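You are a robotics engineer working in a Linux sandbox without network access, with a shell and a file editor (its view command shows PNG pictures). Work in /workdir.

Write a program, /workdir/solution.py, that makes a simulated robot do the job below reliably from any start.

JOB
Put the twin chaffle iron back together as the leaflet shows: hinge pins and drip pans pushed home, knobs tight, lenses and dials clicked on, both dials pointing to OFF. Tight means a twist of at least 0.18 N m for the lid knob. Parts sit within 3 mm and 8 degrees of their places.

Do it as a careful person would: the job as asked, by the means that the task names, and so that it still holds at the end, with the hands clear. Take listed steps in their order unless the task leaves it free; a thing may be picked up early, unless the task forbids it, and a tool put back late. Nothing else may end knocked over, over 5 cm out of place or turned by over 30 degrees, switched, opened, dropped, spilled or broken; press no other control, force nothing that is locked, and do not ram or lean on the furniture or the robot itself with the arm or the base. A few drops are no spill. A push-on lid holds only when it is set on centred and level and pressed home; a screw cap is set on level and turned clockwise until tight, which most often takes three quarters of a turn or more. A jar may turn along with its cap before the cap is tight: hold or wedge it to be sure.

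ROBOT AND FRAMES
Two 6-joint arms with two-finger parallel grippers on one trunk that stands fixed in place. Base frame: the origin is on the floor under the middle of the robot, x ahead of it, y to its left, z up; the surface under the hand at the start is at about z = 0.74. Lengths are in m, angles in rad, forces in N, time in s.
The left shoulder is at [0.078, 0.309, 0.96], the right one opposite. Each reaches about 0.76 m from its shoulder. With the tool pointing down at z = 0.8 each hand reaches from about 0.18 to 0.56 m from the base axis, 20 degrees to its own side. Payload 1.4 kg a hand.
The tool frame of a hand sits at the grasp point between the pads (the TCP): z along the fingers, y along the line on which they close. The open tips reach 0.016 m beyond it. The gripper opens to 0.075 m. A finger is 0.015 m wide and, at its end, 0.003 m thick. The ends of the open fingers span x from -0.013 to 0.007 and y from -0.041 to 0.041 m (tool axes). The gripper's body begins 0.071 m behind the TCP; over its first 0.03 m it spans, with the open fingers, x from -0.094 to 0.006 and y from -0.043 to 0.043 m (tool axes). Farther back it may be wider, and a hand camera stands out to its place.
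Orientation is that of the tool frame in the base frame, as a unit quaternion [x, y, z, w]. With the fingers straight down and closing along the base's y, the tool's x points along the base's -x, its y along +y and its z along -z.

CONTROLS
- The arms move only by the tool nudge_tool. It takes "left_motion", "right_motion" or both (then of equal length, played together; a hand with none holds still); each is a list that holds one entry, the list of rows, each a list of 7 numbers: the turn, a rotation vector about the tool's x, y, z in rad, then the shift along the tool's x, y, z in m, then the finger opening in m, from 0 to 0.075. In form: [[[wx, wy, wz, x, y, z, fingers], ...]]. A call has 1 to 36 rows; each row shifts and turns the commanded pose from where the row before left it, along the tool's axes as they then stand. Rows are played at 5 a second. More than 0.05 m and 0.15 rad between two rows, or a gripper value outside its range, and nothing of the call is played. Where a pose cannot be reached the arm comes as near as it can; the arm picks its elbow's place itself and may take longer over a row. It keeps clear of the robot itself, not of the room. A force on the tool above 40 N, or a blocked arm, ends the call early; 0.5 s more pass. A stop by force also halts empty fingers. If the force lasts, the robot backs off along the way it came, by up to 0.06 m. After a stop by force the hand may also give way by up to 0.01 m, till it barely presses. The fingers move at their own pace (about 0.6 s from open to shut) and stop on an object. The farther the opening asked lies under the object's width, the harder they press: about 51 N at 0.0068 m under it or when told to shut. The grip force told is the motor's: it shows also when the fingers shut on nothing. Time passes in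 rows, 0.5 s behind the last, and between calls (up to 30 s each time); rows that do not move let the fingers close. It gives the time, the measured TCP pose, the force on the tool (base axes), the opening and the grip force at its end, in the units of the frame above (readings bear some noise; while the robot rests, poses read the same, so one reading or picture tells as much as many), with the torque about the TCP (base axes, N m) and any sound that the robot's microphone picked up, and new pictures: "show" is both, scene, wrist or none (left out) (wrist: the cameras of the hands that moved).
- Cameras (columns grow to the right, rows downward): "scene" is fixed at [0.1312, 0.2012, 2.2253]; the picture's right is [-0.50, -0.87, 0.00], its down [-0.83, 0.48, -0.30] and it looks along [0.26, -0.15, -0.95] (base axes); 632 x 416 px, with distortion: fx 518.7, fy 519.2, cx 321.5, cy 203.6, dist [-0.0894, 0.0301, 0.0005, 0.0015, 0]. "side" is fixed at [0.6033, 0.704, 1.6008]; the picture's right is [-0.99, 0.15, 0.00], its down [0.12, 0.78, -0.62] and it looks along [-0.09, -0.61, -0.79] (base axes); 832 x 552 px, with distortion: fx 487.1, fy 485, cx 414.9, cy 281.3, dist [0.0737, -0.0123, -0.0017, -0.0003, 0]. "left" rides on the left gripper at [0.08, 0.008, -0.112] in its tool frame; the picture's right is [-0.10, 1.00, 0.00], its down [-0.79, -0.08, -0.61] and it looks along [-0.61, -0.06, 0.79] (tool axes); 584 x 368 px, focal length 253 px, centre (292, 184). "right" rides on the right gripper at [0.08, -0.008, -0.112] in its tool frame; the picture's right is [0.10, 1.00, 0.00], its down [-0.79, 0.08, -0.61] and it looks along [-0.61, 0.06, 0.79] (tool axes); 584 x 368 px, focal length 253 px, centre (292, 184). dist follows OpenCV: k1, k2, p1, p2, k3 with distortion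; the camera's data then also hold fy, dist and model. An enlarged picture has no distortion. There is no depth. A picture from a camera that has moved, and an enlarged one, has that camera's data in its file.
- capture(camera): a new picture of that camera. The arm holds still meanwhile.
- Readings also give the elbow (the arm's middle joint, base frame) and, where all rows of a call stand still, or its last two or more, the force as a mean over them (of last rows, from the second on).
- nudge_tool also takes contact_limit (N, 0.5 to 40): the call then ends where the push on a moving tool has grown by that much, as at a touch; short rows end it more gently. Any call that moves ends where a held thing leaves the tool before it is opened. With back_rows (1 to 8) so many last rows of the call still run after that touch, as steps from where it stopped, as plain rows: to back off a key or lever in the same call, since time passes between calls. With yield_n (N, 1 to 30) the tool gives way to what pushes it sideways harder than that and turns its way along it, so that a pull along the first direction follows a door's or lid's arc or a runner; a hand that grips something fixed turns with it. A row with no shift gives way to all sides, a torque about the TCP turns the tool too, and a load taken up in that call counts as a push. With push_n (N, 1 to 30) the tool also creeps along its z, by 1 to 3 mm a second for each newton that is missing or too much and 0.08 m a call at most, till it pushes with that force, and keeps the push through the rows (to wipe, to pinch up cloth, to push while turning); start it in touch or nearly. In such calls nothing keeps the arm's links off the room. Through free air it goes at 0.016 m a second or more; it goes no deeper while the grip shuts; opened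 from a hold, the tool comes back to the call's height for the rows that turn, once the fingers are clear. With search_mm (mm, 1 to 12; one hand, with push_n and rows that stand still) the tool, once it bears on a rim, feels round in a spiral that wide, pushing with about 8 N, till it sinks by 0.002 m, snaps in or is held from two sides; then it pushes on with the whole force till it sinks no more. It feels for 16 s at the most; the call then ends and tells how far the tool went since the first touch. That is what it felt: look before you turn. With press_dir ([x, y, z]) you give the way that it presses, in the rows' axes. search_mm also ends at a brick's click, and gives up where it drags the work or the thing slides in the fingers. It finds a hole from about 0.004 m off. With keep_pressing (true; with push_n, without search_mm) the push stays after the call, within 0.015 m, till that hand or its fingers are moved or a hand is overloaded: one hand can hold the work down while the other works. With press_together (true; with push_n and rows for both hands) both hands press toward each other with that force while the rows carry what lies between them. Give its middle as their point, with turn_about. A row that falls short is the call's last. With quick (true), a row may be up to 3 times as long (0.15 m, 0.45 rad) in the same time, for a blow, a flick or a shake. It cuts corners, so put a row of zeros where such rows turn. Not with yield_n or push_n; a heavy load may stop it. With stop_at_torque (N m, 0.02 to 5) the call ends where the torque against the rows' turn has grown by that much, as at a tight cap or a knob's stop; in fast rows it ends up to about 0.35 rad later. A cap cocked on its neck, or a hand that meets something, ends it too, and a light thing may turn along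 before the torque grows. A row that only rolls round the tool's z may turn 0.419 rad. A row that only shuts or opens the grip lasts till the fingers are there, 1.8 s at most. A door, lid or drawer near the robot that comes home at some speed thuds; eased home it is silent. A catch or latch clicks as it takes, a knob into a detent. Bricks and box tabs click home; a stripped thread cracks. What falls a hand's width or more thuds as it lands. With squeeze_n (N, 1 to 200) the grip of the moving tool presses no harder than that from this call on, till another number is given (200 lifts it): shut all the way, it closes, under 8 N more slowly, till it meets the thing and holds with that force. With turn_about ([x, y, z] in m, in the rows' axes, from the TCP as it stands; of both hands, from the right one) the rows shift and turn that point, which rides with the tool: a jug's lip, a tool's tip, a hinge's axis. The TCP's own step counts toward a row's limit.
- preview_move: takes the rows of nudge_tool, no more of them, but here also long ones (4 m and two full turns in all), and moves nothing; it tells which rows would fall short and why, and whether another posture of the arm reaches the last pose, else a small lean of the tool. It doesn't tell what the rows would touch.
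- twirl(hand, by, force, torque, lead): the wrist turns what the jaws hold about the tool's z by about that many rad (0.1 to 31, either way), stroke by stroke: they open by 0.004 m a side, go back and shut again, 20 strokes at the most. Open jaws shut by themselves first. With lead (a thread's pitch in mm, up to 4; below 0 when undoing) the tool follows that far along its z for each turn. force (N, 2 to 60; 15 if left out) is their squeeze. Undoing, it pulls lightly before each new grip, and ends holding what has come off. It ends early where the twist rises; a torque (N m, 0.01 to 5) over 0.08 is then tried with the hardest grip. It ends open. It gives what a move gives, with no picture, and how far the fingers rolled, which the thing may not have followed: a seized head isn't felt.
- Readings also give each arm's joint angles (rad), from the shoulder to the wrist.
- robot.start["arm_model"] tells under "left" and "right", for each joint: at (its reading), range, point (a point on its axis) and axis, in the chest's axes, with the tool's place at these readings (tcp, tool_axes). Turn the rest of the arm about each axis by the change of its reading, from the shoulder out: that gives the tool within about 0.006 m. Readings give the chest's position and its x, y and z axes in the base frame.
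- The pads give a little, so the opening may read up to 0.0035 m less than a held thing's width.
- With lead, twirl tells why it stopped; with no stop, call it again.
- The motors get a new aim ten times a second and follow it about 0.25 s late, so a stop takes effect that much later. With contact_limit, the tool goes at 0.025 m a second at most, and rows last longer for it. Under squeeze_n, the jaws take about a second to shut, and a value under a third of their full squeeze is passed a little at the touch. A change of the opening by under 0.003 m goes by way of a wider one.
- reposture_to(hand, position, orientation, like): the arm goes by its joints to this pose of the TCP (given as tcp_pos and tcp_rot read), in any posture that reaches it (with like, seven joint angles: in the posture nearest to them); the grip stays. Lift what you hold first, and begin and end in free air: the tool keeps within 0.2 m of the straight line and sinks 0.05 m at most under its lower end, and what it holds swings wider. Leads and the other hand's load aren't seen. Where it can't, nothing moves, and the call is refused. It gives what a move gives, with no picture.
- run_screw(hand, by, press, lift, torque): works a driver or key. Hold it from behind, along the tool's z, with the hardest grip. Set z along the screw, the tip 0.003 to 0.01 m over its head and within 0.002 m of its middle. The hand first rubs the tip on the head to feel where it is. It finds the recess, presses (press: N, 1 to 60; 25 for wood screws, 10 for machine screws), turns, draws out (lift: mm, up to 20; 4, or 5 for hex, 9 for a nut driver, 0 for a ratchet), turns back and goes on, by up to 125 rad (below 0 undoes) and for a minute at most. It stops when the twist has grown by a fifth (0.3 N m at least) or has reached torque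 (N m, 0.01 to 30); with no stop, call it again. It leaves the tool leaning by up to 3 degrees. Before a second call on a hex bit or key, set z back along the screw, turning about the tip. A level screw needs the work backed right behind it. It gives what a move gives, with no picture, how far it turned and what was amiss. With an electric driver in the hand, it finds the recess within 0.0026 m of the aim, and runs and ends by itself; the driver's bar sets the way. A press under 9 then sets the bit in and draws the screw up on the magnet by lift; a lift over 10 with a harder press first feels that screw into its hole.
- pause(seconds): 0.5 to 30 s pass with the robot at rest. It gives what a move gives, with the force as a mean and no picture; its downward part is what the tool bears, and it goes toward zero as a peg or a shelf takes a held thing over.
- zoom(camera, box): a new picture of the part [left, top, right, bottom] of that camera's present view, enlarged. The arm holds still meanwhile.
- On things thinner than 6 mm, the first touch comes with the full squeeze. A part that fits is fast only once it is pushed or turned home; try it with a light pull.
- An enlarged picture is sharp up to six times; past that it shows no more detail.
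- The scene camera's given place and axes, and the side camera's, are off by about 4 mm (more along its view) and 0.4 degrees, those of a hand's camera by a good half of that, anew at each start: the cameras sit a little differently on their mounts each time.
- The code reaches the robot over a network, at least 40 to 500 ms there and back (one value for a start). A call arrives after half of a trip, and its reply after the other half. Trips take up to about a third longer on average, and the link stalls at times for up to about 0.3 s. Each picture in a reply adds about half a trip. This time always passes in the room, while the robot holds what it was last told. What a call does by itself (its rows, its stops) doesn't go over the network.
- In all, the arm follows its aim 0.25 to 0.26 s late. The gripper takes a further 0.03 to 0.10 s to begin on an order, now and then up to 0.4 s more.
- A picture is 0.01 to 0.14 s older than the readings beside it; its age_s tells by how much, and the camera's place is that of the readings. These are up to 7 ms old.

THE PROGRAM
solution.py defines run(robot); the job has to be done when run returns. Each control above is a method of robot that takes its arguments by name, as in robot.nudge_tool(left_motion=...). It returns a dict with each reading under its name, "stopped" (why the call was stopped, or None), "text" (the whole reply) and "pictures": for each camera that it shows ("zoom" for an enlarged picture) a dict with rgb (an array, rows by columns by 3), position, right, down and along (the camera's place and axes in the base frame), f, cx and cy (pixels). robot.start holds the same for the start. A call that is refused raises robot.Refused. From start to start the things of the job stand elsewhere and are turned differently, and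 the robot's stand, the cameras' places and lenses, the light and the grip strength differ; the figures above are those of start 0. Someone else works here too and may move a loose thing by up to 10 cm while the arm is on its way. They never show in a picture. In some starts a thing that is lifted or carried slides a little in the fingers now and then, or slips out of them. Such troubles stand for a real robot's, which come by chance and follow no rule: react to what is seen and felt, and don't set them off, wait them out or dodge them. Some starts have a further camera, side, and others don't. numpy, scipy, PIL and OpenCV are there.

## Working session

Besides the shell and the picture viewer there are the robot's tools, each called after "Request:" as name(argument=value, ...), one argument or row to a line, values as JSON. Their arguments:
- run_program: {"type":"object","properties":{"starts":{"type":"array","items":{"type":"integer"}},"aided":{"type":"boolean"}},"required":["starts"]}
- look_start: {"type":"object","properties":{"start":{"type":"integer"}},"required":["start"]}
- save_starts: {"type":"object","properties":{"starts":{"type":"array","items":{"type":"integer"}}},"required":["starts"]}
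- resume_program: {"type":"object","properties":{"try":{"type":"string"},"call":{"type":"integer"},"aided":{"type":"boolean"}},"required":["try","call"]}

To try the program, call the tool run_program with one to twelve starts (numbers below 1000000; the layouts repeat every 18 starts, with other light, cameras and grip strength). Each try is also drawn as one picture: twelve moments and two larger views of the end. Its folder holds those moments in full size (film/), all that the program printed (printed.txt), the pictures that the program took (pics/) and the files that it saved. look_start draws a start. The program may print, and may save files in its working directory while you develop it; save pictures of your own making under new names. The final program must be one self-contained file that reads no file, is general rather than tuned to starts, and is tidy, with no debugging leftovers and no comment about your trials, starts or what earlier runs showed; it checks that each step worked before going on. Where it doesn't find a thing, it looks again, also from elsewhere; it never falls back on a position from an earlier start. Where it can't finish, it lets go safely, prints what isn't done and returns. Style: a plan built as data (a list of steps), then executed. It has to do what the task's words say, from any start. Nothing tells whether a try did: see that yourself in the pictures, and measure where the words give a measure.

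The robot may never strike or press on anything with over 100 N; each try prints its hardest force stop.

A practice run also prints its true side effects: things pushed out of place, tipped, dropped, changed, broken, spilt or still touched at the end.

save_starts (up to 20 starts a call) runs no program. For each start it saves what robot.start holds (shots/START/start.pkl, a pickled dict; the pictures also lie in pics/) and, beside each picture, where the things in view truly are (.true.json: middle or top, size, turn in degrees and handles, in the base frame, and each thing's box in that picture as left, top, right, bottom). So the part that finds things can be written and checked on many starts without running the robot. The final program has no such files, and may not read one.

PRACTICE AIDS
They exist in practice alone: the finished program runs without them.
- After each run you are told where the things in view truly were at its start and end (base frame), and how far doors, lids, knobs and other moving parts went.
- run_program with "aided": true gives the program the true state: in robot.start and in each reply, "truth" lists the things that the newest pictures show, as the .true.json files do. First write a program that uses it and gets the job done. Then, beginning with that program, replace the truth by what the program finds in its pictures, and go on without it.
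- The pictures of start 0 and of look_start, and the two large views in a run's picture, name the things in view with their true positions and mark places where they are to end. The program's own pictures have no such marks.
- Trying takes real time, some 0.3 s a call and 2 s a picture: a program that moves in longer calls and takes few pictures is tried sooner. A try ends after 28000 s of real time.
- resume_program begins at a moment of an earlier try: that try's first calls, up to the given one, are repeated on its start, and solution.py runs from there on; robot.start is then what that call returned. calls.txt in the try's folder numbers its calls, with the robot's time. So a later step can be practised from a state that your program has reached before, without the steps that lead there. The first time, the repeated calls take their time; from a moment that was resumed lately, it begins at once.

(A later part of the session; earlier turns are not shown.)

```bash
cd /workdir; cat src/f_parts.py src/f_steps.py
```

```text
# ---------------------------------------------------------------- the iron, its parts and the hand

WELL, HINGE, POSTS = (74, 14), (90, 72), (28, 120, -82)


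def base_shape():
    shape = Shape(4)
    shape.block((-148, 148), (-106, 106), (0, 34))
    shape.paint("black", np.vstack([mesh([0], (-50, 80), [34]), mesh(np.linspace(-140, 140, 9), (-98, 98), [34]),
                                    mesh((-140, 140), (-60, -30, 60), [34])]))
    shape.paint("white", np.vstack([around(9, 42, 4, side * WELL[0], WELL[1]) for side in (1, -1)]))
    shape.paint("table", np.vstack([mesh(np.linspace(-140, 140, 6), (-118, 118), [17]), mesh((-160, 160), (-90, -30, 30, 90), [17])]))
    for side in (1, -1):
        x, y = side * WELL[0], WELL[1]
        shape.barrel((-144, side * 104.2, 31.8), (144, side * 104.2, 31.8), 2)
        shape.barrel((side * 146.2, -102, 31.8), (side * 146.2, 102, 31.8), 2)
        shape.tube(x, y, 53, 60, 34, 50)
        shape.tube(x, y, 0, 19, 34, 42)
        for radius, z in ((60, 50), (55.4, 50), (53, 47.3), (19, 34), (19, 41), (17.5, 42)):
            shape.circle((x, y, z), radius)
        for hand in (1, -1):
            shape.frame(shape.block((x + 11 * hand, x + 19 * hand), (78, 102), (34, 82)))
            shape.frame(shape.solid([[(x + hand * u, end, z) for u, z in ((9, 34), (9, 47.5), (11.5, 50), (13, 50), (13, 34))]
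                                     for end in (-66, -50)]))
            shape.stroke((x + 30 * hand, -106, 10), (x + 30 * hand, -106, 28))
            for face in (11, 19):
                shape.circle((x + face * hand, *HINGE), 3.4, axis=0)
        shape.stroke((x - 30, -106, 28), (x + 30, -106, 28))
        for post in POSTS[:2]:
            shape.tube(side * post, POSTS[2], 0, 3, 34, 43)
            shape.barrel((side * post, POSTS[2], 34), (side * post, POSTS[2], 41), 3)
    return shape


def ring_shape():
    shape = Shape(2)
    shape.tube(0, 0, 20, 29, 0, 7)
    shape.tube(0, 0, 23, 26, 0, 8.5)
    for radius, z in ((29, 0), (29, 7.1), (20.2, 7.1), (20.2, 0)):
        shape.circle((0, 0, z), radius)
    shape.paint("copper", around(24.5, 9, 16))
    shape.paint("table", np.vstack([around(35, 4, 10), around(10, 4, 6)]))
    return shape


def lower_shape():
    shape = Shape(2.5)
    shape.tube(0, 0, 0, 52, 0, 9)
    shape.tube(0, 0, 48.5, 52, 0, 12)
    for radius, z in ((52, 12), (48.5, 12), (52, 0)):
        shape.circle((0, 0, z), radius)
    shape.frame(shape.block((-8, 8), (-88, -62), (1, 17)))
    shape.frame(shape.block((-6, 6), (-62, -51), (3, 12)))
    shape.paint("black", np.vstack([around(3, 9, 4), around(47, 11, 12), mesh((-4, 4), (-84, -79, -74, -67), [13])]))
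    shape.paint("table", np.vstack([around(59, 6, 10), mesh((-16, 16), (-80, -68), [8])]))
    return shape


def upper_shape():
    shape = Shape(2.5)
    for inner, outer, low, high in ((0, 52, 0, 8), (41, 45, 8, 20), (0, 11, 8, 20), (0, 3, 20, 48)):
        shape.tube(0, 0, inner, outer, low, high)
    for radius, z, weight in ((52, 0, 1), (52, 8, 1), (41, 20, 1), (45, 20, 1), (41, 8, 0.5), (45, 8, 0.5), (11, 20, 1),
                              (11, 8, 1), (3, 20, 1), (2.2, 48, 1)):
        shape.circle((0, 0, z), radius, weight)
    shape.barrel((0, 0, 8), (0, 0, 20), 11)
    shape.barrel((0, 0, 21), (0, 0, 46), 3)
    shape.frame(shape.block((-10, 10), (51, 72), (2, 6)))
    shape.paint("black", np.vstack([around(25, 8, 4), around(47, 8, 12), mesh((-6, 0, 6), (61, 68), [6])]))
    shape.paint("table", np.vstack([around(59, 6, 10), mesh((-16, 16), [66], [4]), mesh((-4, 4), (78, 83), [4])]))
    return shape


def lid_shape(colour):
    shape = Shape(2.5)
    for outer, high in ((59, 14), (56, 18), (52, 21), (17, 30.5)):
        shape.tube(0, 0, 0, outer, 0, high)
    shape.rounded((0, 0, 12.7), 52, 7)
    for radius, z in ((59, 0), (17, 20), (16.2, 30.5), (3.8, 30.5)):
        shape.circle((0, 0, z), radius)
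    for radius in (27.4, 29.6, 35.4, 37.6, 43.4, 45.6):
        shape.circle((0, 0, 20.7), radius, 0.4)
    shape.barrel((0, 0, 20), (0, 0, 29.5), 17)
    shape.frame(shape.block((-10, 10), (57, 86), (0, 18)))
    shape.paint(colour, np.vstack([around(52, 20, 12), around(23, 20, 4)]))
    shape.paint("black", mesh((-6, 0, 6), (70, 76, 82), [15]))
    shape.paint("table", np.vstack([around(67, 8, 10), mesh((-19, 19), [78], [9])]))
    return shape


def pin_shape():
    shape = Shape(1.5)
    hexagon = around(8 / math.cos(30 * DEG), 0, 6)
    shape.frame(shape.solid([np.c_[np.full(6, x), hexagon[:, 1], 8 + hexagon[:, 0]] for x in (-31, -13)]))
    shape.solid([np.c_[np.full(6, x), 0.3 * hexagon[:, 1], 8 + 0.3 * hexagon[:, 0]] for x in (-13, 29)])
    shape.barrel((-12, 0, 8), (24, 0, 8), 3)
    shape.barrel((25, 0, 8), (31, 0, 8), 3, 1)
    shape.stroke((31, -1, 8), (31, 1, 8), 2)
    shape.paint("steel", np.vstack([mesh((-22, -27, -17), (0, -4, 4), [13]), mesh(np.linspace(-7, 24, 9), [0], [9])]))
    shape.paint("table", np.vstack([mesh((-3, 10, 23), (-9, 9), [8]), mesh([-22], (-16, 16), [8]), mesh((-39, 37), (-2, 2), [8])]))
    return shape


def pan_shape():
    shape = Shape(2.5)
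    shape.frame(shape.block((-33, 33), (-22, -18), (0, 20)))
    shape.frame(shape.block((-9, 9), (-42, -22), (1, 17)))
    shape.block((-28, 28), (-18, 42), (0, 2))
    for wall in (((-28, -26.5), (-18, 42)), ((26.5, 28), (-18, 42)), ((-28, 28), (40.5, 42)), ((-28, 28), (-18, -16.5))):
        shape.block(*wall, (0, 15.5))
    for z in (1, 15.5):
        shape.stroke((-24, 42, z), (24, 42, z))
        for x in (-28, 28):
            shape.stroke((x, -14, z), (x, 38, z))
    shape.paint("steel", mesh((0, -21, 21), (12, -6, 35), [8]))
    shape.paint("black", np.vstack([mesh((-4, 4), (-38, -32, -26), [12]), mesh((-29, -17, 17, 29), [-20], [12])]))
    shape.paint("table", np.vstack([mesh((-35, 35), (0, 18, 36), [8]), mesh((-18, 0, 18), [49], [8]), mesh((-20, 20), [-35], [8])]))
    return shape


def can_shape(radius, height, colour):
    shape = Shape(1.2)
    shape.tube(0, 0, 0, radius, 0, height)
    shape.circle((0, 0, 0), radius)
    shape.circle((0, 0, height), radius - 0.3)
    shape.barrel((0, 0, 0), (0, 0, height), radius)
    shape.paint(colour, np.vstack([around(0.2 * radius, height, 2), around(0.7 * radius, height, 10)]))
    shape.paint("table", around(radius + 6, height / 2, 10))
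    return shape


def leaflet_shape(width):
    shape = Shape(10)
    shape.solid([[(x, y, z) for x, z in ((-2, 0), (157, 253), (175, 253), (175, 0))] for y in (-width / 2 - 3, width / 2 + 3)])
    return shape


FINGER = ((16, -7, 6, 3.0), (-11, -29.8, 6, 7.6), (-48, -63, 6.5, 22.7), (-71, -84, 6.5, 24.0))


def hand_shape(opening):
    """The fingers (given as cuts across them: z, least and most x, thickness) and the gripper's body."""
    shape = Shape(1.5)
    shape.block((-94, 10), (-62, 62), (-101, -62))
    for side in (1, -1):
        cuts = np.array([[(x, side * (opening / MM / 2 + y), z) for x, y in ((least, 0), (least, 3), (most, thick), (most, 0))]
                         for z, least, most, thick in FINGER])
        shape.solid(cuts[:2])
        shape.solid(cuts[1:])
        for run in (((5.8, 3.1, 15), (6, 7.6, -11), (6.45, 22.65, -48)), ((6, 0.6, 16), (6, 2.2, 16)),
                    ((5, 0, 16), (-7, -0.1, 16), (-37.4, 1.2, -20), (-66.7, 3.6, -52))):
            run = (np.array(run) + (0, opening / MM / 2, 0)) * (1, side, 1)
            for start, end in zip(run, run[1:]):
                shape.stroke(start, end)
    return shape


LINE_OF_SIGHT = np.array([(80, 0, -112, 30), (56, 0, -78, 18), (36, 0, -50, 8)]) * MM


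def hand_balls(opening):
    """Centres and radii of balls that fill the hand, its camera and the wrist, with more margin farther back."""
    balls = [(x, y, -86, 19) for x in (-80, -56, -32, -8) for y in (-32, 0, 32)]
    balls += [(-44, 0, z, 40) for z in (-125, -165, -205)] + [(80, 0, -112, 24), (20, 0, -110, 14), (45, 0, -110, 14)]
    z, least, most, thick = np.array(FINGER)[::-1].T
    for at in (14.4, 10.5, 6, 0.5, -6, -14, -24, -37, -54):
        radius = np.interp(at, z, thick) / 2
        xs = np.linspace(np.interp(at, z, least) + radius, np.interp(at, z, most) - radius, 5 if at > -20 else 4)
        balls += [(x, side * (opening / MM / 2 + radius), at, radius + 0.03 * (14.4 - at)) for x in xs for side in (1, -1)]
    return np.array(balls) * MM


@dataclass
class Grips:
    """Tool poses in a part's frame, with the width that each grips (0 for the shut fingertips) and a cost for being less sure."""
    poses: np.ndarray
    widths: np.ndarray
    costs: np.ndarray

    @property
    def openings(self):
        return self.widths + 2 * PLAY * (self.widths > 0)


def grips(*families, rolls=(0,), least_tilt=-35):
    """Each family: the point (mm) that the fingertips reach down to, width (mm), headings, lean, cost."""
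    rows = []
    for point, width, headings, lean, cost in families:
        heading, tilt, roll = mesh(headings, np.arange(least_tilt, 66, 5), rolls).T
        poses = turn(0, lean * DEG) @ hand_turn(heading * DEG, tilt * DEG) @ turn(2, roll * DEG)
        tips = np.outer(np.clip(tilt / 6.5 - 1, -4, 5) * np.cos(roll * DEG), (1, 0, 0)) + (0, 0, 16)
        poses[:, :3, 3] = (point - np.einsum("nij,nj->ni", poses[:, :3, :3], tips)) * MM
        rows.append(Grips(poses, np.full(len(poses), width * MM), cost + ((tilt - 15) / 40) ** 2 + np.abs(roll) / 90))
    return joined(*rows)


def joined(*rows):
    return Grips(*(np.concatenate([getattr(row, name) for row in rows]) for name in ("poses", "widths", "costs")))


def fingertips(points, cost=0, least_tilt=-35):
    return grips(*((point, 0, ANY, 0, cost) for point in points), rolls=(0, 45, -45, 90, -90), least_tilt=least_tilt)


def pinches(points, axis, widths, cost=0):
    """Grips at arm's length on a piece that is thin along an axis; they may be askew, for it gives way as the fingers close."""
    family = grips(*((point, width, ANY, 0, cost) for point in points for width in widths), rolls=range(-90, 91, 15), least_tilt=30)
    facing = np.abs(family.poses[:, axis, 1])
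    keep = facing > 0.45
    return Grips(family.poses[keep] @ shift(0, 0, 4 * MM), family.widths[keep], (family.costs + 8 * (1 - facing))[keep])


@dataclass(eq=False)
class Kind:
    """A sort of part. The repeat is the turn after which it looks the same; 0 if it is round.

    It is carried by its grips and slid along the table by its drags. The weight is in N; the heel
    is the point (mm) at which it is pushed home.
    """
    name: str
    shape: Shape
    repeat: float = 0.0
    grips: Grips = None
    drags: Grips = None
    weight: float = 0.5
    heel: tuple = None


PLAY = 6 * MM
ANY, ALONG, ACROSS, ASKEW = np.arange(0, 360, 10), (90, 270), (0, 180), (0, 15, 30, 150, 165, 180, 195, 210, 330, 345)
BASE = Kind("base", base_shape(), 2 * math.pi, drags=grips(((0, WELL[1], 38), 42, ALONG, 0, 0)))
RING = Kind("heating ring", ring_shape(), 0, grips(((0, 0, 3.0), 58, ANY, 0, 0)), fingertips([(0, 0, 2.5)]))
LOWER = Kind("lower plate", lower_shape(), 2 * math.pi,
             grips(((0, -77, 9.8), 16, ALONG, 0, 0), ((0, -75, 5), 16, ALONG, 0, 0), ((0, -75, 13.8), 26, ACROSS, 0, 4)))
UPPER = Kind("upper plate", upper_shape(), 2 * math.pi, grips(((0, 0, 11), 22, ANY, 0, 0)))
TEAL, YELLOW = (Kind(colour + " lid", lid_shape(colour), 2 * math.pi, grips(((0, 0, 23.5), 34, ANY, 0, 0)))
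                for colour in ("teal", "yellow"))
PIN = Kind("hinge pin", pin_shape(), 2 * math.pi,
           grips(((-23, 0, 3.5), 18, ACROSS, 0, 0.5), ((-22, 0, 12.6), 18, ALONG, 0, 2),
                 *(((-23, side, 6.3), 16, ACROSS, 30 * side, 0) for side in (1, -1))),
           joined(pinches(mesh((2, 18), [0], [6]), 1, (8, 16, 30)), pinches(mesh((2, 18), [0], [9]), 1, (2, 12), 5),
                  fingertips(mesh((0, 16), (-20, 20), [3]), 8, 30), fingertips(mesh((0, 16), (-13, 13), [7]), 12, 30)),
           heel=(-31, 0, 8))
PAN = Kind("drip pan", pan_shape(), 2 * math.pi,
           grips(((0, -33, 5), 18, ALONG, 0, 0), ((0, -29.2, 6), 25.5, ACROSS, 0, 1), ((0, 0, 4), 56, ALONG, 0, 1)),
           joined(pinches(mesh((-27, 27), (2, 26), [11]), 0, (6, 18)), pinches(mesh([0], [41], [11]), 1, (6, 18)),
                  pinches([(0, -34, 9)], 0, (20, 30)), fingertips([(0, 12, 5)], 3, 30),
                  fingertips([(0, 0, 10), (0, 25, 10), (11, 12, 10), (-11, 12, 10)], 8, 30)), heel=(0, -42, 9))
KNOB = Kind("lid knob", can_shape(15, 20, "black"), 0, grips(((0, 0, 6), 30, ANY, 0, 0)))
DIAL = Kind("heat dial", can_shape(15, 17.5, "white"), 2 * math.pi, grips(((0, 0, 5), 30, ANY, 0, 0)))
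LENS = Kind("lamp lens", can_shape(8, 13.6, "amber"), 0, grips(((0, 0, 4), 16, ANY, 0, 0)))
CANS = (KNOB, DIAL, LENS)


# ---------------------------------------------------------------- the leaflet as a plan

AXLE = np.array([0, 0, 8 * MM])


@dataclass(eq=False)
class Step:
    """One part into one seat. Poses and ways are in the base's frame, lengths in mm.

    The part goes in along its way and first meets the iron when it is `entry` short of the seat; `key` is
    the point of it that has to be lined up best, and it is in when no more than `slack` is left.
    `finish` tells how it is made fast, and it has to end `within` so much of the seat. A pin or a knob
    goes `on` the lid of an earlier step; a plate or a lid lies `over` the part of one.
    """
    kind: Kind
    where: str
    seat: np.ndarray
    entry: float
    key: tuple
    force: float
    finish: str = "rest"
    way: np.ndarray = field(default_factory=lambda: -UP)
    slack: float = 2.5
    within: float = 2.6
    on: "Step" = None
    over: "Step" = None

    def __str__(self):
        return f"{self.kind.name} ({self.where})"

    def short_of(self, length, roll):
        """The pose of a pin or a pan that has this far to go and is rolled about its way."""
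        return shift(-self.way * length) @ self.seat @ shift(AXLE) @ turn(0, roll) @ shift(-AXLE)

    def guided(self, pose):
        """A measured pose of the part, set right by what its seat allows."""
        lying = inverse(self.seat) @ pose
        if self.finish == "shove":
            roll = wrap(6 * math.atan2(lying[2, 1], lying[1, 1])) / 6
            return self.short_of((apply(self.seat, AXLE) - apply(pose, AXLE)) @ self.way, roll * (self.kind is PIN))
        if self.finish == "centre":
            return pose @ turn(2, lying[0, 3] / ((HINGE[0] - WELL[1]) * MM) - yaw_of(lying))
        return self.seat @ turn(2, yaw_of(lying)) if self.finish == "click" else pose

    def leeway(self, base, pose, widely):
        """The covariance of a part's pose in this seat, before it is looked at."""
        along = np.abs(self.way)
        if self.finish == "shove":
            cover = spread(0.6 + (3 + 4 * widely) * along, 1.3 + 15 * along * (self.kind is PIN), base)
            return carried(cover, apply(pose, AXLE), pose[:3, 3])
        return spread(0.7, 1, base) if self.finish == "click" else spread(2 + 3 * widely + 2 * along, 3 + 2 * widely, base)


def make_plan():
    sides = (("left", -1), ("right", 1))

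    def at(x, y, z, yaw=0.0):
        return flat_pose(x * MM, y * MM, z * MM, yaw)

    def in_well(side, z):
        return at(side * WELL[0], WELL[1], z)

    rings = {name: Step(RING, name, in_well(side, 34), 8, (0, 0, 0), 3) for name, side in sides}
    lowers = {name: Step(LOWER, name, in_well(side, 43), 7, (0, -60, 0), 2, over=rings[name]) for name, side in sides}
    uppers = {name: Step(UPPER, name, in_well(side, 55), 25, (0, 68, 2), 2, "centre", within=2.2, over=lowers[name])
              for name, side in sides}
    lids = {name: Step(lid, name, in_well(side, 62.5), 28, (0, 50, 0), 2.5, "centre", within=1.8, over=uppers[name])
            for lid, (name, side) in zip((TEAL, YELLOW), sides)}
    return [
        *rings.values(), *lowers.values(), *uppers.values(), *lids.values(),
        *(Step(PIN, name, at(side * (WELL[0] + 8.4), HINGE[0], HINGE[1] - 8, (side + 1) * math.pi / 2), 41.6, (29, 0, 8), 3,
               "shove", np.array([-side, 0.0, 0.0]), 3.5, 2.2, lids[name]) for name, side in sides),
        *(Step(KNOB, name, in_well(side, 93), 10, (0, 0, 0), 2.5, "screw", slack=6.5, on=lids[name]) for name, side in sides),
        *(Step(LENS, name, at(side * POSTS[0], POSTS[2], 34), 10, (0, 0, 0), 2.5, "click", slack=4.5) for name, side in sides),
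        *(Step(DIAL, name, at(side * POSTS[1], POSTS[2], 34), 10, (0, 0, 0), 2.5, "click", slack=4.5) for name, side in sides),
        *(Step(PAN, name, at(side * WELL[0], -88, 10), 60, (0, 42, 0), 3, "shove", np.array([0.0, 1.0, 0.0]), 3.5, 2.2)
          for name, side in sides),
    ]


PLAN = make_plan()
```

```bash
cd /workdir; cat src/j_planner.py
```

```text
# ---------------------------------------------------------------- choosing hands, grips and stopovers

@dataclass
class Move:
    """A hand takes a thing by one of its grips, or drags, to the stopover or, with none, to its seat."""
    cost: float
    hand: Hand
    thing: Thing
    grip: int
    stopover: np.ndarray = None
    dragged: bool = False


def cheapest(moves):
    return min((move for move in moves if np.isfinite(move.cost)), key=lambda move: move.cost, default=None)


def sample(costs, below, most):
    """The ranks of so many costs at most, picked evenly from those below a bound."""
    ranks = np.flatnonzero(costs < below)
    return ranks[np.random.default_rng(0).permutation(len(ranks))[:most]]


def swept(shape, *poses):
    """The solid that a shape fills on a straight way through these poses."""
    zone = Shape(1)
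    zone.solid(np.vstack([apply(pose, shape.hull) for pose in poses]) / MM)
    return zone, np.eye(4)


def seatings(step):
    """Poses in the base's frame at which a part may be let go, each with a cost."""
    rolls = {0: 0, 60: 1, -60: 1, 30: 4, -30: 4, 15: 4, -15: 4, 45: 4, -45: 4} if step.kind is PIN else {0: 0}
    shorts = (6, 12, 18) if step.finish == "shove" else (0,)
    return [(raised(step.short_of(short * MM, roll * DEG), MM * (step.kind is PAN)), cost + short / 8)
            for roll, cost in rolls.items() for short in shorts]


def touches(point, way, depth):
    """Poses at which the shut fingertips, reaching this deep below a point, touch it when they come along the way.

    A pose costs more the higher up on the fingers the touch is.
    """
    family = fingertips([point / MM - (0, 0, depth / MM)])
    z, least, most, thick = np.array(FINGER)[::-1].T
    cuts = np.linspace(16, -30, 24)
    outline = np.vstack([np.c_[np.interp(cuts, z, x), side * np.interp(cuts, z, y), cuts]
                         for x, y in ((least, 0 * thick + 3), (most, thick)) for side in (1, -1)]) * MM
    points = apply(family.poses, outline) - point
    ahead = np.where(points[..., 2] < depth, points @ way, -1)
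    family.poses[:, :3, 3] -= np.outer(ahead.max(1), way)
    family.costs += (ahead.max(1) - np.where(points[..., 2] < 0, ahead, -1).max(1)) / (2 * MM)
    return family


class Planner:
    """Rates tool poses by costs, which are infinite for those that cannot be taken, and picks the cheapest."""

    def __init__(self, world, hands):
        self.world, self.hands, self.shunned = world, hands, []

    def reach_costs(self, hand, tools):
        """The cost for being near a joint's end or like a pose at which something went wrong."""
        room = np.minimum(hand.calibration.room(tools), hand.calibration.room(backed(tools, 0.02)) + 0.03)
        costs = np.where(room > 0.007, (0.14 / np.maximum(room, 0.007)) ** 2, np.inf)
        for pose in self.shunned:
            unlike = np.linalg.norm(tools[..., :3, :3] - pose[:3, :3], axis=(-2, -1))
            costs += 8 * np.exp(-(unlike / 0.35) ** 2) * (np.linalg.norm(tools[..., :2, 3] - pose[:2, 3], axis=-1) < 0.04)
        return costs

    def gap_costs(self, tools, openings, solids, costs):
        """Adds the cost for being near the table or these solids, and for having the camera's view blocked by them."""
        costs = costs + np.zeros(len(tools))
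        for opening in np.unique(openings):
            pick = np.flatnonzero(np.isfinite(costs) & (openings == opening))
            gaps = self.world.gaps(tools[pick], hand_balls(min(opening, WIDE)), solids, 5 * MM) / MM
            costs[pick] += np.where(gaps > -3.5, np.interp(gaps, (-3.5, -1.5, 0.3, 1, 2, 5), (400, 60, 8, 2.5, 1, 0)), np.inf)
        pick = np.isfinite(costs)
        costs[pick] += np.interp(self.world.gaps(tools[pick], LINE_OF_SIGHT, solids, 5 * MM) / MM, (-8, 4), (5, 0))
        return costs

    def costs(self, hand, tools, openings, solids, costs=0.0):
        return self.gap_costs(tools, openings, solids, costs + self.reach_costs(hand, tools))

    def take_costs(self, hand, thing, pose, costs=0.0, zones=()):
        grips = thing.kind.grips
        return self.costs(hand, pose @ grips.poses, grips.openings, [*self.world.solids(thing), *zones], costs + grips.costs)

    def best_take(self, thing):
        return cheapest(Move(costs.min(), hand, thing, costs.argmin())
                        for hand in self.hands for costs in [self.take_costs(hand, thing, thing.pose)])

    # ---- seats

    def seat_costs(self, hand, step, seats, grips, widths, solids):
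        """Costs of putting a part on each of these seats with the grip of the same rank, over the whole way in."""
        base = self.world.base.pose
        entries = step.seat[:3, 3] - step.way * (step.entry + 4) * MM
        starts = seats.copy()
        starts[:, :3, 3] += np.outer((entries - seats[:, :3, 3]) @ step.way, step.way)
        costs = 0.5 * self.costs(hand, base @ starts @ grips, widths, solids)
        return self.costs(hand, base @ seats @ grips, widths + PLAY, solids, costs)

    def best_seat_costs(self, hand, step, solids):
        """For each grip of a step's part, the cost of its best way into the seat."""
        grips = step.kind.grips
        costs = np.min([cost + self.seat_costs(hand, step, np.tile(seat, (len(grips.poses), 1, 1)), grips.poses, grips.widths, solids)
                        for seat, cost in seatings(step)], axis=0)
        return costs if step.kind.repeat else np.tile(costs.reshape(len(ANY), -1).min(0), len(ANY))

    def best_seat(self, hand, step, near=None):
        """The best seat for the part as the hand now holds it; one that is turned little from a given pose."""
        yaws = [0] if step.kind.repeat else np.arange(0, 360, 5) * DEG
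        seats, costs = map(np.array, zip(*[(seat @ turn(2, yaw), cost) for seat, cost in seatings(step) for yaw in yaws]))
        if near is not None:
            costs = costs + 10 * np.linalg.norm((self.world.base.pose @ seats - near)[:, :3, :3], axis=(1, 2))
        costs = costs + self.seat_costs(hand, step, seats, inverse(hand.held), np.full(len(seats), hand.width),
                                        self.world.solids(hand.load))
        if np.isinf(costs.min()):
            raise Setback(f"the {step} cannot be put in from this grip")
        return seats[costs.argmin()]

    def best_push(self, thing, point, way, distance, depth):
        """The hand and its first pose for pushing a thing at this point by this distance along the way."""
        family, best = touches(point, way, depth), []
        for hand in self.hands:
            costs = family.costs
            for along in (-8 * MM, distance / 2, distance + 3 * MM):
                costs = self.costs(hand, shift(along * way) @ family.poses, family.widths, self.world.solids(thing), costs)
            best.append(Move(costs.min(), hand, thing, costs.argmin()))
        best = cheapest(best)
        if best is None:
            raise Setback(f"the {thing.step} cannot be pushed")
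        note("push", best.hand.name, round(best.cost, 1), round(distance / MM, 1))
        return best.hand, family.poses[best.grip]

    def best_stroke(self, thing):
        """The hand and the row of grips, in a round thing's frame, by which it is turned clockwise farthest at a time."""
        grips, best = thing.kind.grips, []
        for hand in self.hands:
            costs = self.costs(hand, thing.pose @ grips.poses, grips.widths + 4 * PLAY, self.world.solids(thing), grips.costs)
            for count in range(3, 16):
                runs = (np.arange(len(ANY))[:, None] - np.arange(count)) % len(ANY)
                runs = np.arange(len(costs)).reshape(len(ANY), -1)[runs].swapaxes(1, 2).reshape(-1, count)
                scores = costs[runs].max(1) + costs[runs].mean(1) + 40 / (count - 1)
                best.append(Move(scores.min(), hand, thing, runs[scores.argmin()]))
        best = cheapest(best)
        if best is None:
            raise Setback(f"the {thing.step} cannot be turned")
        note("stroke", best.hand.name, round(best.cost, 1), len(best.grip))
        span = (len(best.grip) - 1) * 10
        return best.hand, turn(2, -np.linspace(0, span, math.ceil(span / 7.4) + 1) * DEG) @ grips.poses[best.grip[0]]

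    def viewpoints(self, thing):
        """Hands with poses from which they see a thing from above, the best first and each from another side."""
        top = apply(thing.pose, thing.kind.shape.hull).max(0)[2]
        family, choices = grips((np.r_[thing.pose[:2, 3], top + 0.04] / MM, 60, ANY, 0, 0)), []
        for hand in self.hands:
            costs = self.costs(hand, family.poses, family.widths, self.world.solids(), family.costs)
            choices += [(cost, hand, pose) for cost, pose in zip(costs, family.poses) if cost < 20]
        while choices:
            _, hand, pose = min(choices, key=lambda choice: choice[0])
            yield hand, pose
            choices = [choice for choice in choices if choice[2][:3, 1] @ pose[:3, 1] < 0.6]

    # ---- moves over the table

    def lane(self, step):
        """The room that a part and the hand need before the seat."""
        base = self.world.base.pose
        return swept(step.kind.shape, base @ step.seat, base @ shift(-step.way * (step.entry + 50) * MM) @ step.seat)

    def stopovers(self, thing, zones):
        """Poses on the table where the thing would stand well clear of the edge, of these zones and of all else."""
        x, y, yaw = mesh(np.arange(0.2, 0.66, 0.02), np.arange(-0.6, 0.61, 0.025), np.arange(0, 360, 20) * DEG).T
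        poses = flat_pose(x, y, TABLE, yaw)
        corners = thing.kind.shape.hull[:, :2]
        corners = np.vstack([corners[ConvexHull(corners).vertices], [0, 0]])
        free = np.zeros((500, 800), np.uint8)
        cv2.fillConvexPoly(free, ((self.world.top + (0, 0.8)) / (2 * MM))[:, ::-1].astype(np.int32), 1)
        for shape, pose in (*self.world.solids(thing), *zones, *(self.lane(step) for step in PLAN if step.kind is PAN)):
            cv2.fillConvexPoly(free, cv2.convexHull(((apply(pose, shape.hull)[:, 1::-1] + (0.8, 0)) / (2 * MM)).astype(np.int32)), 0)
        room = cv2.distanceTransform(free, cv2.DIST_L2, 3) * 2 * MM
        outline = np.vstack([corners, 0.5 * (corners + np.roll(corners, 1, 0)), 0.5 * corners])
        cells = ((apply(poses, np.c_[outline, np.zeros(len(outline))])[..., :2] + (0, 0.8)) / (2 * MM)).astype(int)
        return poses[sample(-room[cells[..., 0], cells[..., 1]].min(1), -0.02, 700)]

    def via_stopover(self, thing, takes, gives, zones=()):
        """Good first carries to a stopover, given each hand's costs for taking and for seating by each grip."""
        poses, grips = self.stopovers(thing, zones), thing.kind.grips

        def quick(table):
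            """For each stopover, the cost by reach alone."""
            best = np.full(len(poses), np.inf)
            for hand, costs in table.items():
                few = sample(costs, min(costs.min() + 10, 1e3), 30)
                best = np.minimum(best, (costs[few] + self.reach_costs(hand, poses[:, None] @ grips.poses[few])).min(1, initial=np.inf))
            return best

        way = 6 * np.linalg.norm(poses[:, :3, 3] - thing.pose[:3, 3], axis=1)
        bounds, moves = quick(takes) + np.minimum(quick(gives), 50 + 50 * poses[:, 0, 3]) + way, []
        for i in np.argsort(bounds)[:40]:
            if np.isinf(bounds[i]) or sum(move.cost < 50 for move in moves) > 8:
                break
            onward = min(self.take_costs(hand, thing, poses[i], costs, zones).min() for hand, costs in gives.items())
            for hand, costs in takes.items():
                costs = self.take_costs(hand, thing, poses[i], costs - grips.costs)
                moves.append(Move(8 + costs.min() + min(onward, 50 + 50 * poses[i, 0, 3]) + way[i], hand, thing, costs.argmin(), poses[i]))
        return moves

    def best_aside(self, thing, zones):
        """The carry that takes a thing to the table outside these zones, or None."""
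        takes = {hand: self.take_costs(hand, thing, thing.pose) for hand in self.hands}
        return cheapest(self.via_stopover(thing, takes, dict.fromkeys(self.hands, 0 * thing.kind.grips.costs), zones))

    def best_rest(self, hand):
        """The place on the table where the held part is best set down."""
        poses = self.stopovers(hand.load, ())
        costs = self.costs(hand, poses @ inverse(hand.held), np.full(len(poses), hand.width + 2 * PLAY), self.world.solids(hand.load),
                           20 * np.linalg.norm((poses - hand.load.pose)[:, :3, 3], axis=1))
        if np.isinf(costs.min(initial=np.inf)):
            raise Setback(f"there is no room to set the {hand.load.kind.name} down")
        return poses[costs.argmin()]

    def drag_costs(self, hand, thing, solids):
        """The cost of each of a thing's drags, and the way toward the hand's shoulder; shut fingertips have to hook the thing."""
        drags, way = thing.kind.drags, unit((shoulder(hand.side) - thing.pose[:3, 3]) * (1, 1, 0))
        tools = thing.pose @ drags.poses
        costs = drags.costs + self.reach_costs(hand, tools)
        hooks = np.flatnonzero(np.isfinite(costs) & (drags.widths == 0))
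        tips = np.array([apply(tools[hooks], TIPS[None])[:, 0] + length * way for length in np.arange(0, 0.05, 0.002)])
        gaps = thing.kind.shape.distance(apply(inverse(thing.pose), tips.reshape(-1, 3))).reshape(len(tips), -1)
        costs[hooks[gaps.min(0) > 2.5 * MM]] = np.inf
        costs[np.argsort(costs)[2500:]] = np.inf
        return self.gap_costs(tools, drags.openings, [thing.solid, *solids], costs), way

    def drags(self, thing):
        """Ways to slide a thing over free table to where it is easier to grip."""
        drags, solids, moves = thing.kind.drags, self.world.solids(thing), []
        rim = thing.kind.shape.hull * (1, 1, 0) + (0, 0, 8 * MM)
        for hand in self.hands:
            starts, way = self.drag_costs(hand, thing, solids)
            few = np.argsort(starts)[:min(40, np.isfinite(starts).sum())]
            for length, angle in mesh((0.04, 0.07, 0.1), np.arange(0, 360, 20) * DEG) if len(few) else ():
                path = np.array(line(thing.pose, shift(length * rotation(angle * UP) @ way) @ thing.pose, 6))
                if self.world.gaps(path, np.c_[rim, np.zeros(len(rim))], solids).min() > 6 * MM:
                    costs = starts[few] + 60 * abs(np.linalg.norm(path[-1, :2, 3] - shoulder(hand.side)[:2]) - 0.45)
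                    for pose in path[[2, 5]]:
                        costs = costs + self.costs(hand, raised(pose, 3 * MM) @ drags.poses[few], 0 * few, solids) / 4
                    if np.isfinite(costs.min()):
                        onward = min(25, *(self.take_costs(other, thing, path[-1]).min() for other in self.hands))
                        moves.append(Move(12 + costs.min() + onward, hand, thing, few[costs.argmin()], path[-1], True))
        return moves

    def best_move(self, step, things):
        """The next move that brings one of the things toward the step's seat, or None if none can be moved."""
        seat, moves = (self.world.base.pose @ step.seat)[:3, 3], []
        gives = {thing: {hand: self.best_seat_costs(hand, step, self.world.solids(thing)) for hand in self.hands} for thing in things}
        takes = {thing: {hand: self.take_costs(hand, thing, thing.pose) for hand in self.hands} for thing in things}
        for thing, hand in itertools.product(things, self.hands):
            costs = takes[thing][hand] + gives[thing][hand] + 10 * np.linalg.norm(thing.pose[:3, 3] - seat)
            moves.append(Move(costs.min(), hand, thing, costs.argmin()))
        if all(move.cost > 16 for move in moves):
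            for move in [move for thing in things for move in self.via_stopover(thing, takes[thing], gives[thing])]:
                move.cost += 10 * np.linalg.norm(move.stopover[:3, 3] - seat)
                moves.append(move)
        if step.kind.drags and all(move.cost > 35 for move in moves):
            moves += [move for thing in things if thing.step is None for move in self.drags(thing)]
        return cheapest(moves)

    # ---- where the base stands

    def seat_trouble(self, step):
        """A function that gives the cost of a step's best way in if the base were slid by a given shift."""
        base, grips = self.world.base.pose, step.kind.grips
        solids = [self.world.base.solid, *((done.kind.shape, base @ done.seat) for done in PLAN[:PLAN.index(step)])]
        seats, costs = map(np.array, zip(*seatings(step)))
        tools = ((base @ seats)[:, None] @ grips.poses).reshape(-1, 4, 4)
        costs = costs[:, None] + self.gap_costs(raised(grips.poses, TABLE), grips.openings, [], grips.costs)
        costs = self.gap_costs(tools, np.tile(grips.widths + PLAY, len(seats)), solids, costs.ravel())
        few = sample(costs, costs.min() + 6, 250)
        back = shift(-base[:3, :3] @ step.way * step.entry * MM)
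        return lambda slide: min((costs[few] + self.reach_costs(hand, slide @ tools[few])
                                  + 0.5 * self.reach_costs(hand, slide @ back @ tools[few])).min() for hand in self.hands)

    def take_trouble(self, thing):
        """A function that gives the cost of getting hold of a thing if the base, with its lids on, were slid by a given shift."""
        base, grips, choices = self.world.base.pose, thing.kind.grips, []
        iron = [self.world.base.solid, *((step.kind.shape, base @ step.seat) for step in PLAN if step.kind in (TEAL, YELLOW))]
        for hand in self.hands:
            costs = self.costs(hand, thing.pose @ grips.poses, grips.openings, self.world.fixed, grips.costs)
            few = sample(costs, 40, 60)
            choices.append((thing.pose @ grips.poses[few], costs[few]))
            if thing.kind.drags and thing.pose[0, 3] > base[0, 3]:
                costs, way = self.drag_costs(hand, thing, self.world.fixed)
                few = sample(costs, costs.min() + 8, 60)
                choices.append((shift(0.045 * way) @ thing.pose @ thing.kind.drags.poses[few], costs[few] + 8))
        tools, costs = map(np.concatenate, zip(*choices))
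        balls = hand_balls(grips.openings[0])

        def trouble(slide):
            gaps = self.world.gaps(raised(tools, 0.03), balls, [(shape, raised(slide @ pose, 0.03)) for shape, pose in iron])
            return (costs + np.interp(gaps / MM, (0, 4, 10, 22), (100, 25, 8, 0))).min(initial=np.inf)

        return trouble

    def best_slide(self, steps):
        """The drag of the base after which the seats of these steps and all parts are best in reach; None if it may stay."""
        base, drags = self.world.base, BASE.drags
        troubles = {step: self.seat_trouble(step) for step in steps}
        troubles.update({thing: self.take_trouble(thing) for thing in self.world.loose()})

        def worry(key, slide):
            return min(max(troubles[key](slide) - 4, 0) ** 2 / 8, 100)

        now = {key: worry(key, np.eye(4)) for key in troubles}
        note("trouble", [(key.kind.name, round(float(value))) for key, value in now.items() if value > 0.5])
        hindrance = {thing: 5 + getattr(self.best_take(thing), "cost", np.inf) for thing in self.world.loose()}
        choices, best = [], Move(sum(now.values()), None, base, 0)
        for slide in [shift(x, y, 0) for x, y in mesh(np.arange(-0.16, 0.05, 0.02), np.arange(-0.24, 0.25, 0.02)) if math.hypot(x, y) > 0.03]:
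            in_way = self.world.within(swept(BASE.shape, base.pose, slide @ base.pose))
            cost = 10 + 30 * np.linalg.norm(slide[:3, 3]) + sum(hindrance[thing] for thing in in_way)
            if cost < best.cost and all(BASE.shape.distance(apply(inverse(slide @ base.pose) @ pose, np.linspace(*shape.hull[[0, 4]], 20))).min()
                                        > 0.02 for shape, pose in self.world.fixed):
                choices.append((cost, slide, in_way))
        for cost, slide, in_way in sorted(choices, key=lambda choice: choice[0]):
            for key in sorted(now, key=now.get, reverse=True):
                if cost < best.cost and key not in in_way:
                    cost += worry(key, slide)
            for hand in self.hands if cost < best.cost else ():
                costs = sum(self.reach_costs(hand, pose @ drags.poses) for pose in (base.pose, slide @ base.pose)) + drags.costs
                best = cheapest([best, Move(cost + costs.min(), hand, base, costs.argmin(), slide @ base.pose, True)])
        return best if best.hand else None
```

```bash
cd /workdir; for s in 4 13 14 15 16 17 11; do echo "== $s"; grep -E -A7 "MOVE t=[0-9]+ base \(" runs/032_start$s/log.txt | grep -E "MOVE t=[0-9]+ base|drag|short|follow|press" | cut -c1-175; done 2>&1 | head -70; grep -n "def hand_turn" -A8 src/*.py
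```

```text
== 4
MOVE t=174 base ('right', 18.0, [0.593, -0.058], 'DRAG', 38, 'tilt', 50, [0.55, -0.02])
MOVE t=268 base ('right', 13.0, [0.593, -0.059], 'DRAG', 38, 'tilt', 50, [0.55, -0.02])
  drag 43.8 54.0 [-40.  40.   0.]
  short [-23.9  19.7  -0. ]
    press r t=312 n=11 err [-3.1 24.1 22.1  4.6 -1.1  4. ] lag [0. 0. 0. 0. 0. 0.] F [-1.  0. -1.] w=0.0 stopped in row 10 (right hand): the held thing left the tool; the comm
== 13
MOVE t=177 base ('left', 51.8, [0.52, 0.067], 'DRAG', 14, 'tilt', 35, [0.42, -0.11])
MOVE t=544 base ('right', 39.4, [0.469, -0.014], 'DRAG', 10, 'tilt', 15, [0.43, -0.11])
  drag 43.0 54.0 [ -40. -100.    0.]
  short [ -8.  -21.8  -0. ]
  short [ 0.6  1.2 -0. ]
  dragged [-39.4 -96.9   4.1   3.7  -2.6   2.1]
== 14
MOVE t=486 base ('right', 25.3, [0.579, -0.171], 'DRAG', 15, 'tilt', 40, [0.54, -0.17])
  drag 42.4 54.0 [-40.3   0.6   0. ]
  short [-23.2  -0.8  -0. ]
    press r t=554 n=9 err [-8.7  7.3  9.6  1.4  3.   0.4] lag [0. 0. 0. 0. 0. 0.] F [-3.  0.  0.] w=0.1 stopped in row 8 (right hand): the held thing left the tool; the comman
MOVE t=572 base ('right', 24.3, [0.568, -0.172], 'DRAG', 26, 'tilt', 10, [0.53, -0.17])
  drag 44.9 54.0 [-40.   0.   0.]
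  short [-21.5  -0.5  -0. ]
  short [-2.2  1.4 -0. ]
  dragged [-33.4  -4.1   5.5   0.4  -6.7  -1. ]
== 15
MOVE t=330 base ('right', 49.3, [0.537, 0.011], 'DRAG', 14, 'tilt', 35, [0.42, -0.17])
MOVE t=726 base ('right', 39.7, [0.505, -0.027], 'DRAG', 12, 'tilt', 25, [0.42, -0.17])
  drag 43.2 54.0 [ -80. -140.    0.]
    press r t=867 n=27 err [38.1 42.4  9.  -2.   0.1 -2.1] lag [0. 0. 0. 0. 0. 0.] F [-2. -1. -1.] w=0.1 stopped in row 12 (right hand): the held thing left the tool; the comm
MOVE t=1111 base ('right', 28.7, [0.485, -0.059], 'DRAG', 9, 'tilt', 10, [0.42, -0.18])
  drag 42.9 54.0 [ -60. -120.    0.]
  short [-16.1 -24.4  -0. ]
    press r t=1155 n=11 err [ -3.3 -20.9   7.3  -2.9   0.8  -1.8] lag [0. 0. 0. 0. 0. 0.] F [-1. -1.  0.] w=0.1 stopped in row 11 (right hand): the held thing left the tool; t
MOVE t=1394 base ('right', 28.3, [0.436, -0.162], 'DRAG', 10, 'tilt', 15, [0.42, -0.12])
  drag 42.9 54.0 [-20.  40.   0.]
  short [-6.3 16.8 -0. ]
  short [-0.3  2.5 -0. ]
  dragged [-17.7  34.    3.   -3.6  -1.2  -1.3]
MOVE t=1497 base ('right', 23.4, [0.421, -0.131], 'DRAG', 10, 'tilt', 15, [0.42, -0.17])
  drag 42.8 54.0 [  0. -40.   0.]
  short [ -0.9 -16.6  -0. ]
  short [-2.  -1.9 -0. ]
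  dragged [  0.6 -33.5   3.    3.7  -0.7   0.9]
== 16
MOVE t=372 base ('right', 23.9, [0.55, -0.009], 'DRAG', 14, 'tilt', 35, [0.51, -0.01])
  drag 43.5 54.0 [-40.6   0.5   0. ]
== 17
MOVE t=333 base ('right', 28.2, [0.534, -0.064], 'DRAG', 12, 'tilt', 25, [0.37, -0.04])
  drag 42.9 54.0 [-160.    20.6    0. ]
  short [-14.5   2.5  -0. ]
  short [-1.6  0.6 -0. ]
  dragged [-154.5   19.6    3.1    0.5   -3.7   -2.7]
== 11
MOVE t=190 base ('right', 22.2, [0.535, -0.021], 'DRAG', 14, 'tilt', 35, [0.54, 0.02])
  drag 42.9 54.0 [ 0.1 39.7  0. ]
  short [-0.2 20.  -0. ]
src/a_geom.py:219:def hand_turn(heading, tilt):
src/a_geom.py-220-    """Fingers down with the camera at the back, leaning by tilt toward the heading."""
src/a_geom.py-221-    return turn(2, heading) @ turn(1, -np.asarray(tilt, float)) @ POINTING_DOWN
src/a_geom.py-222-
```

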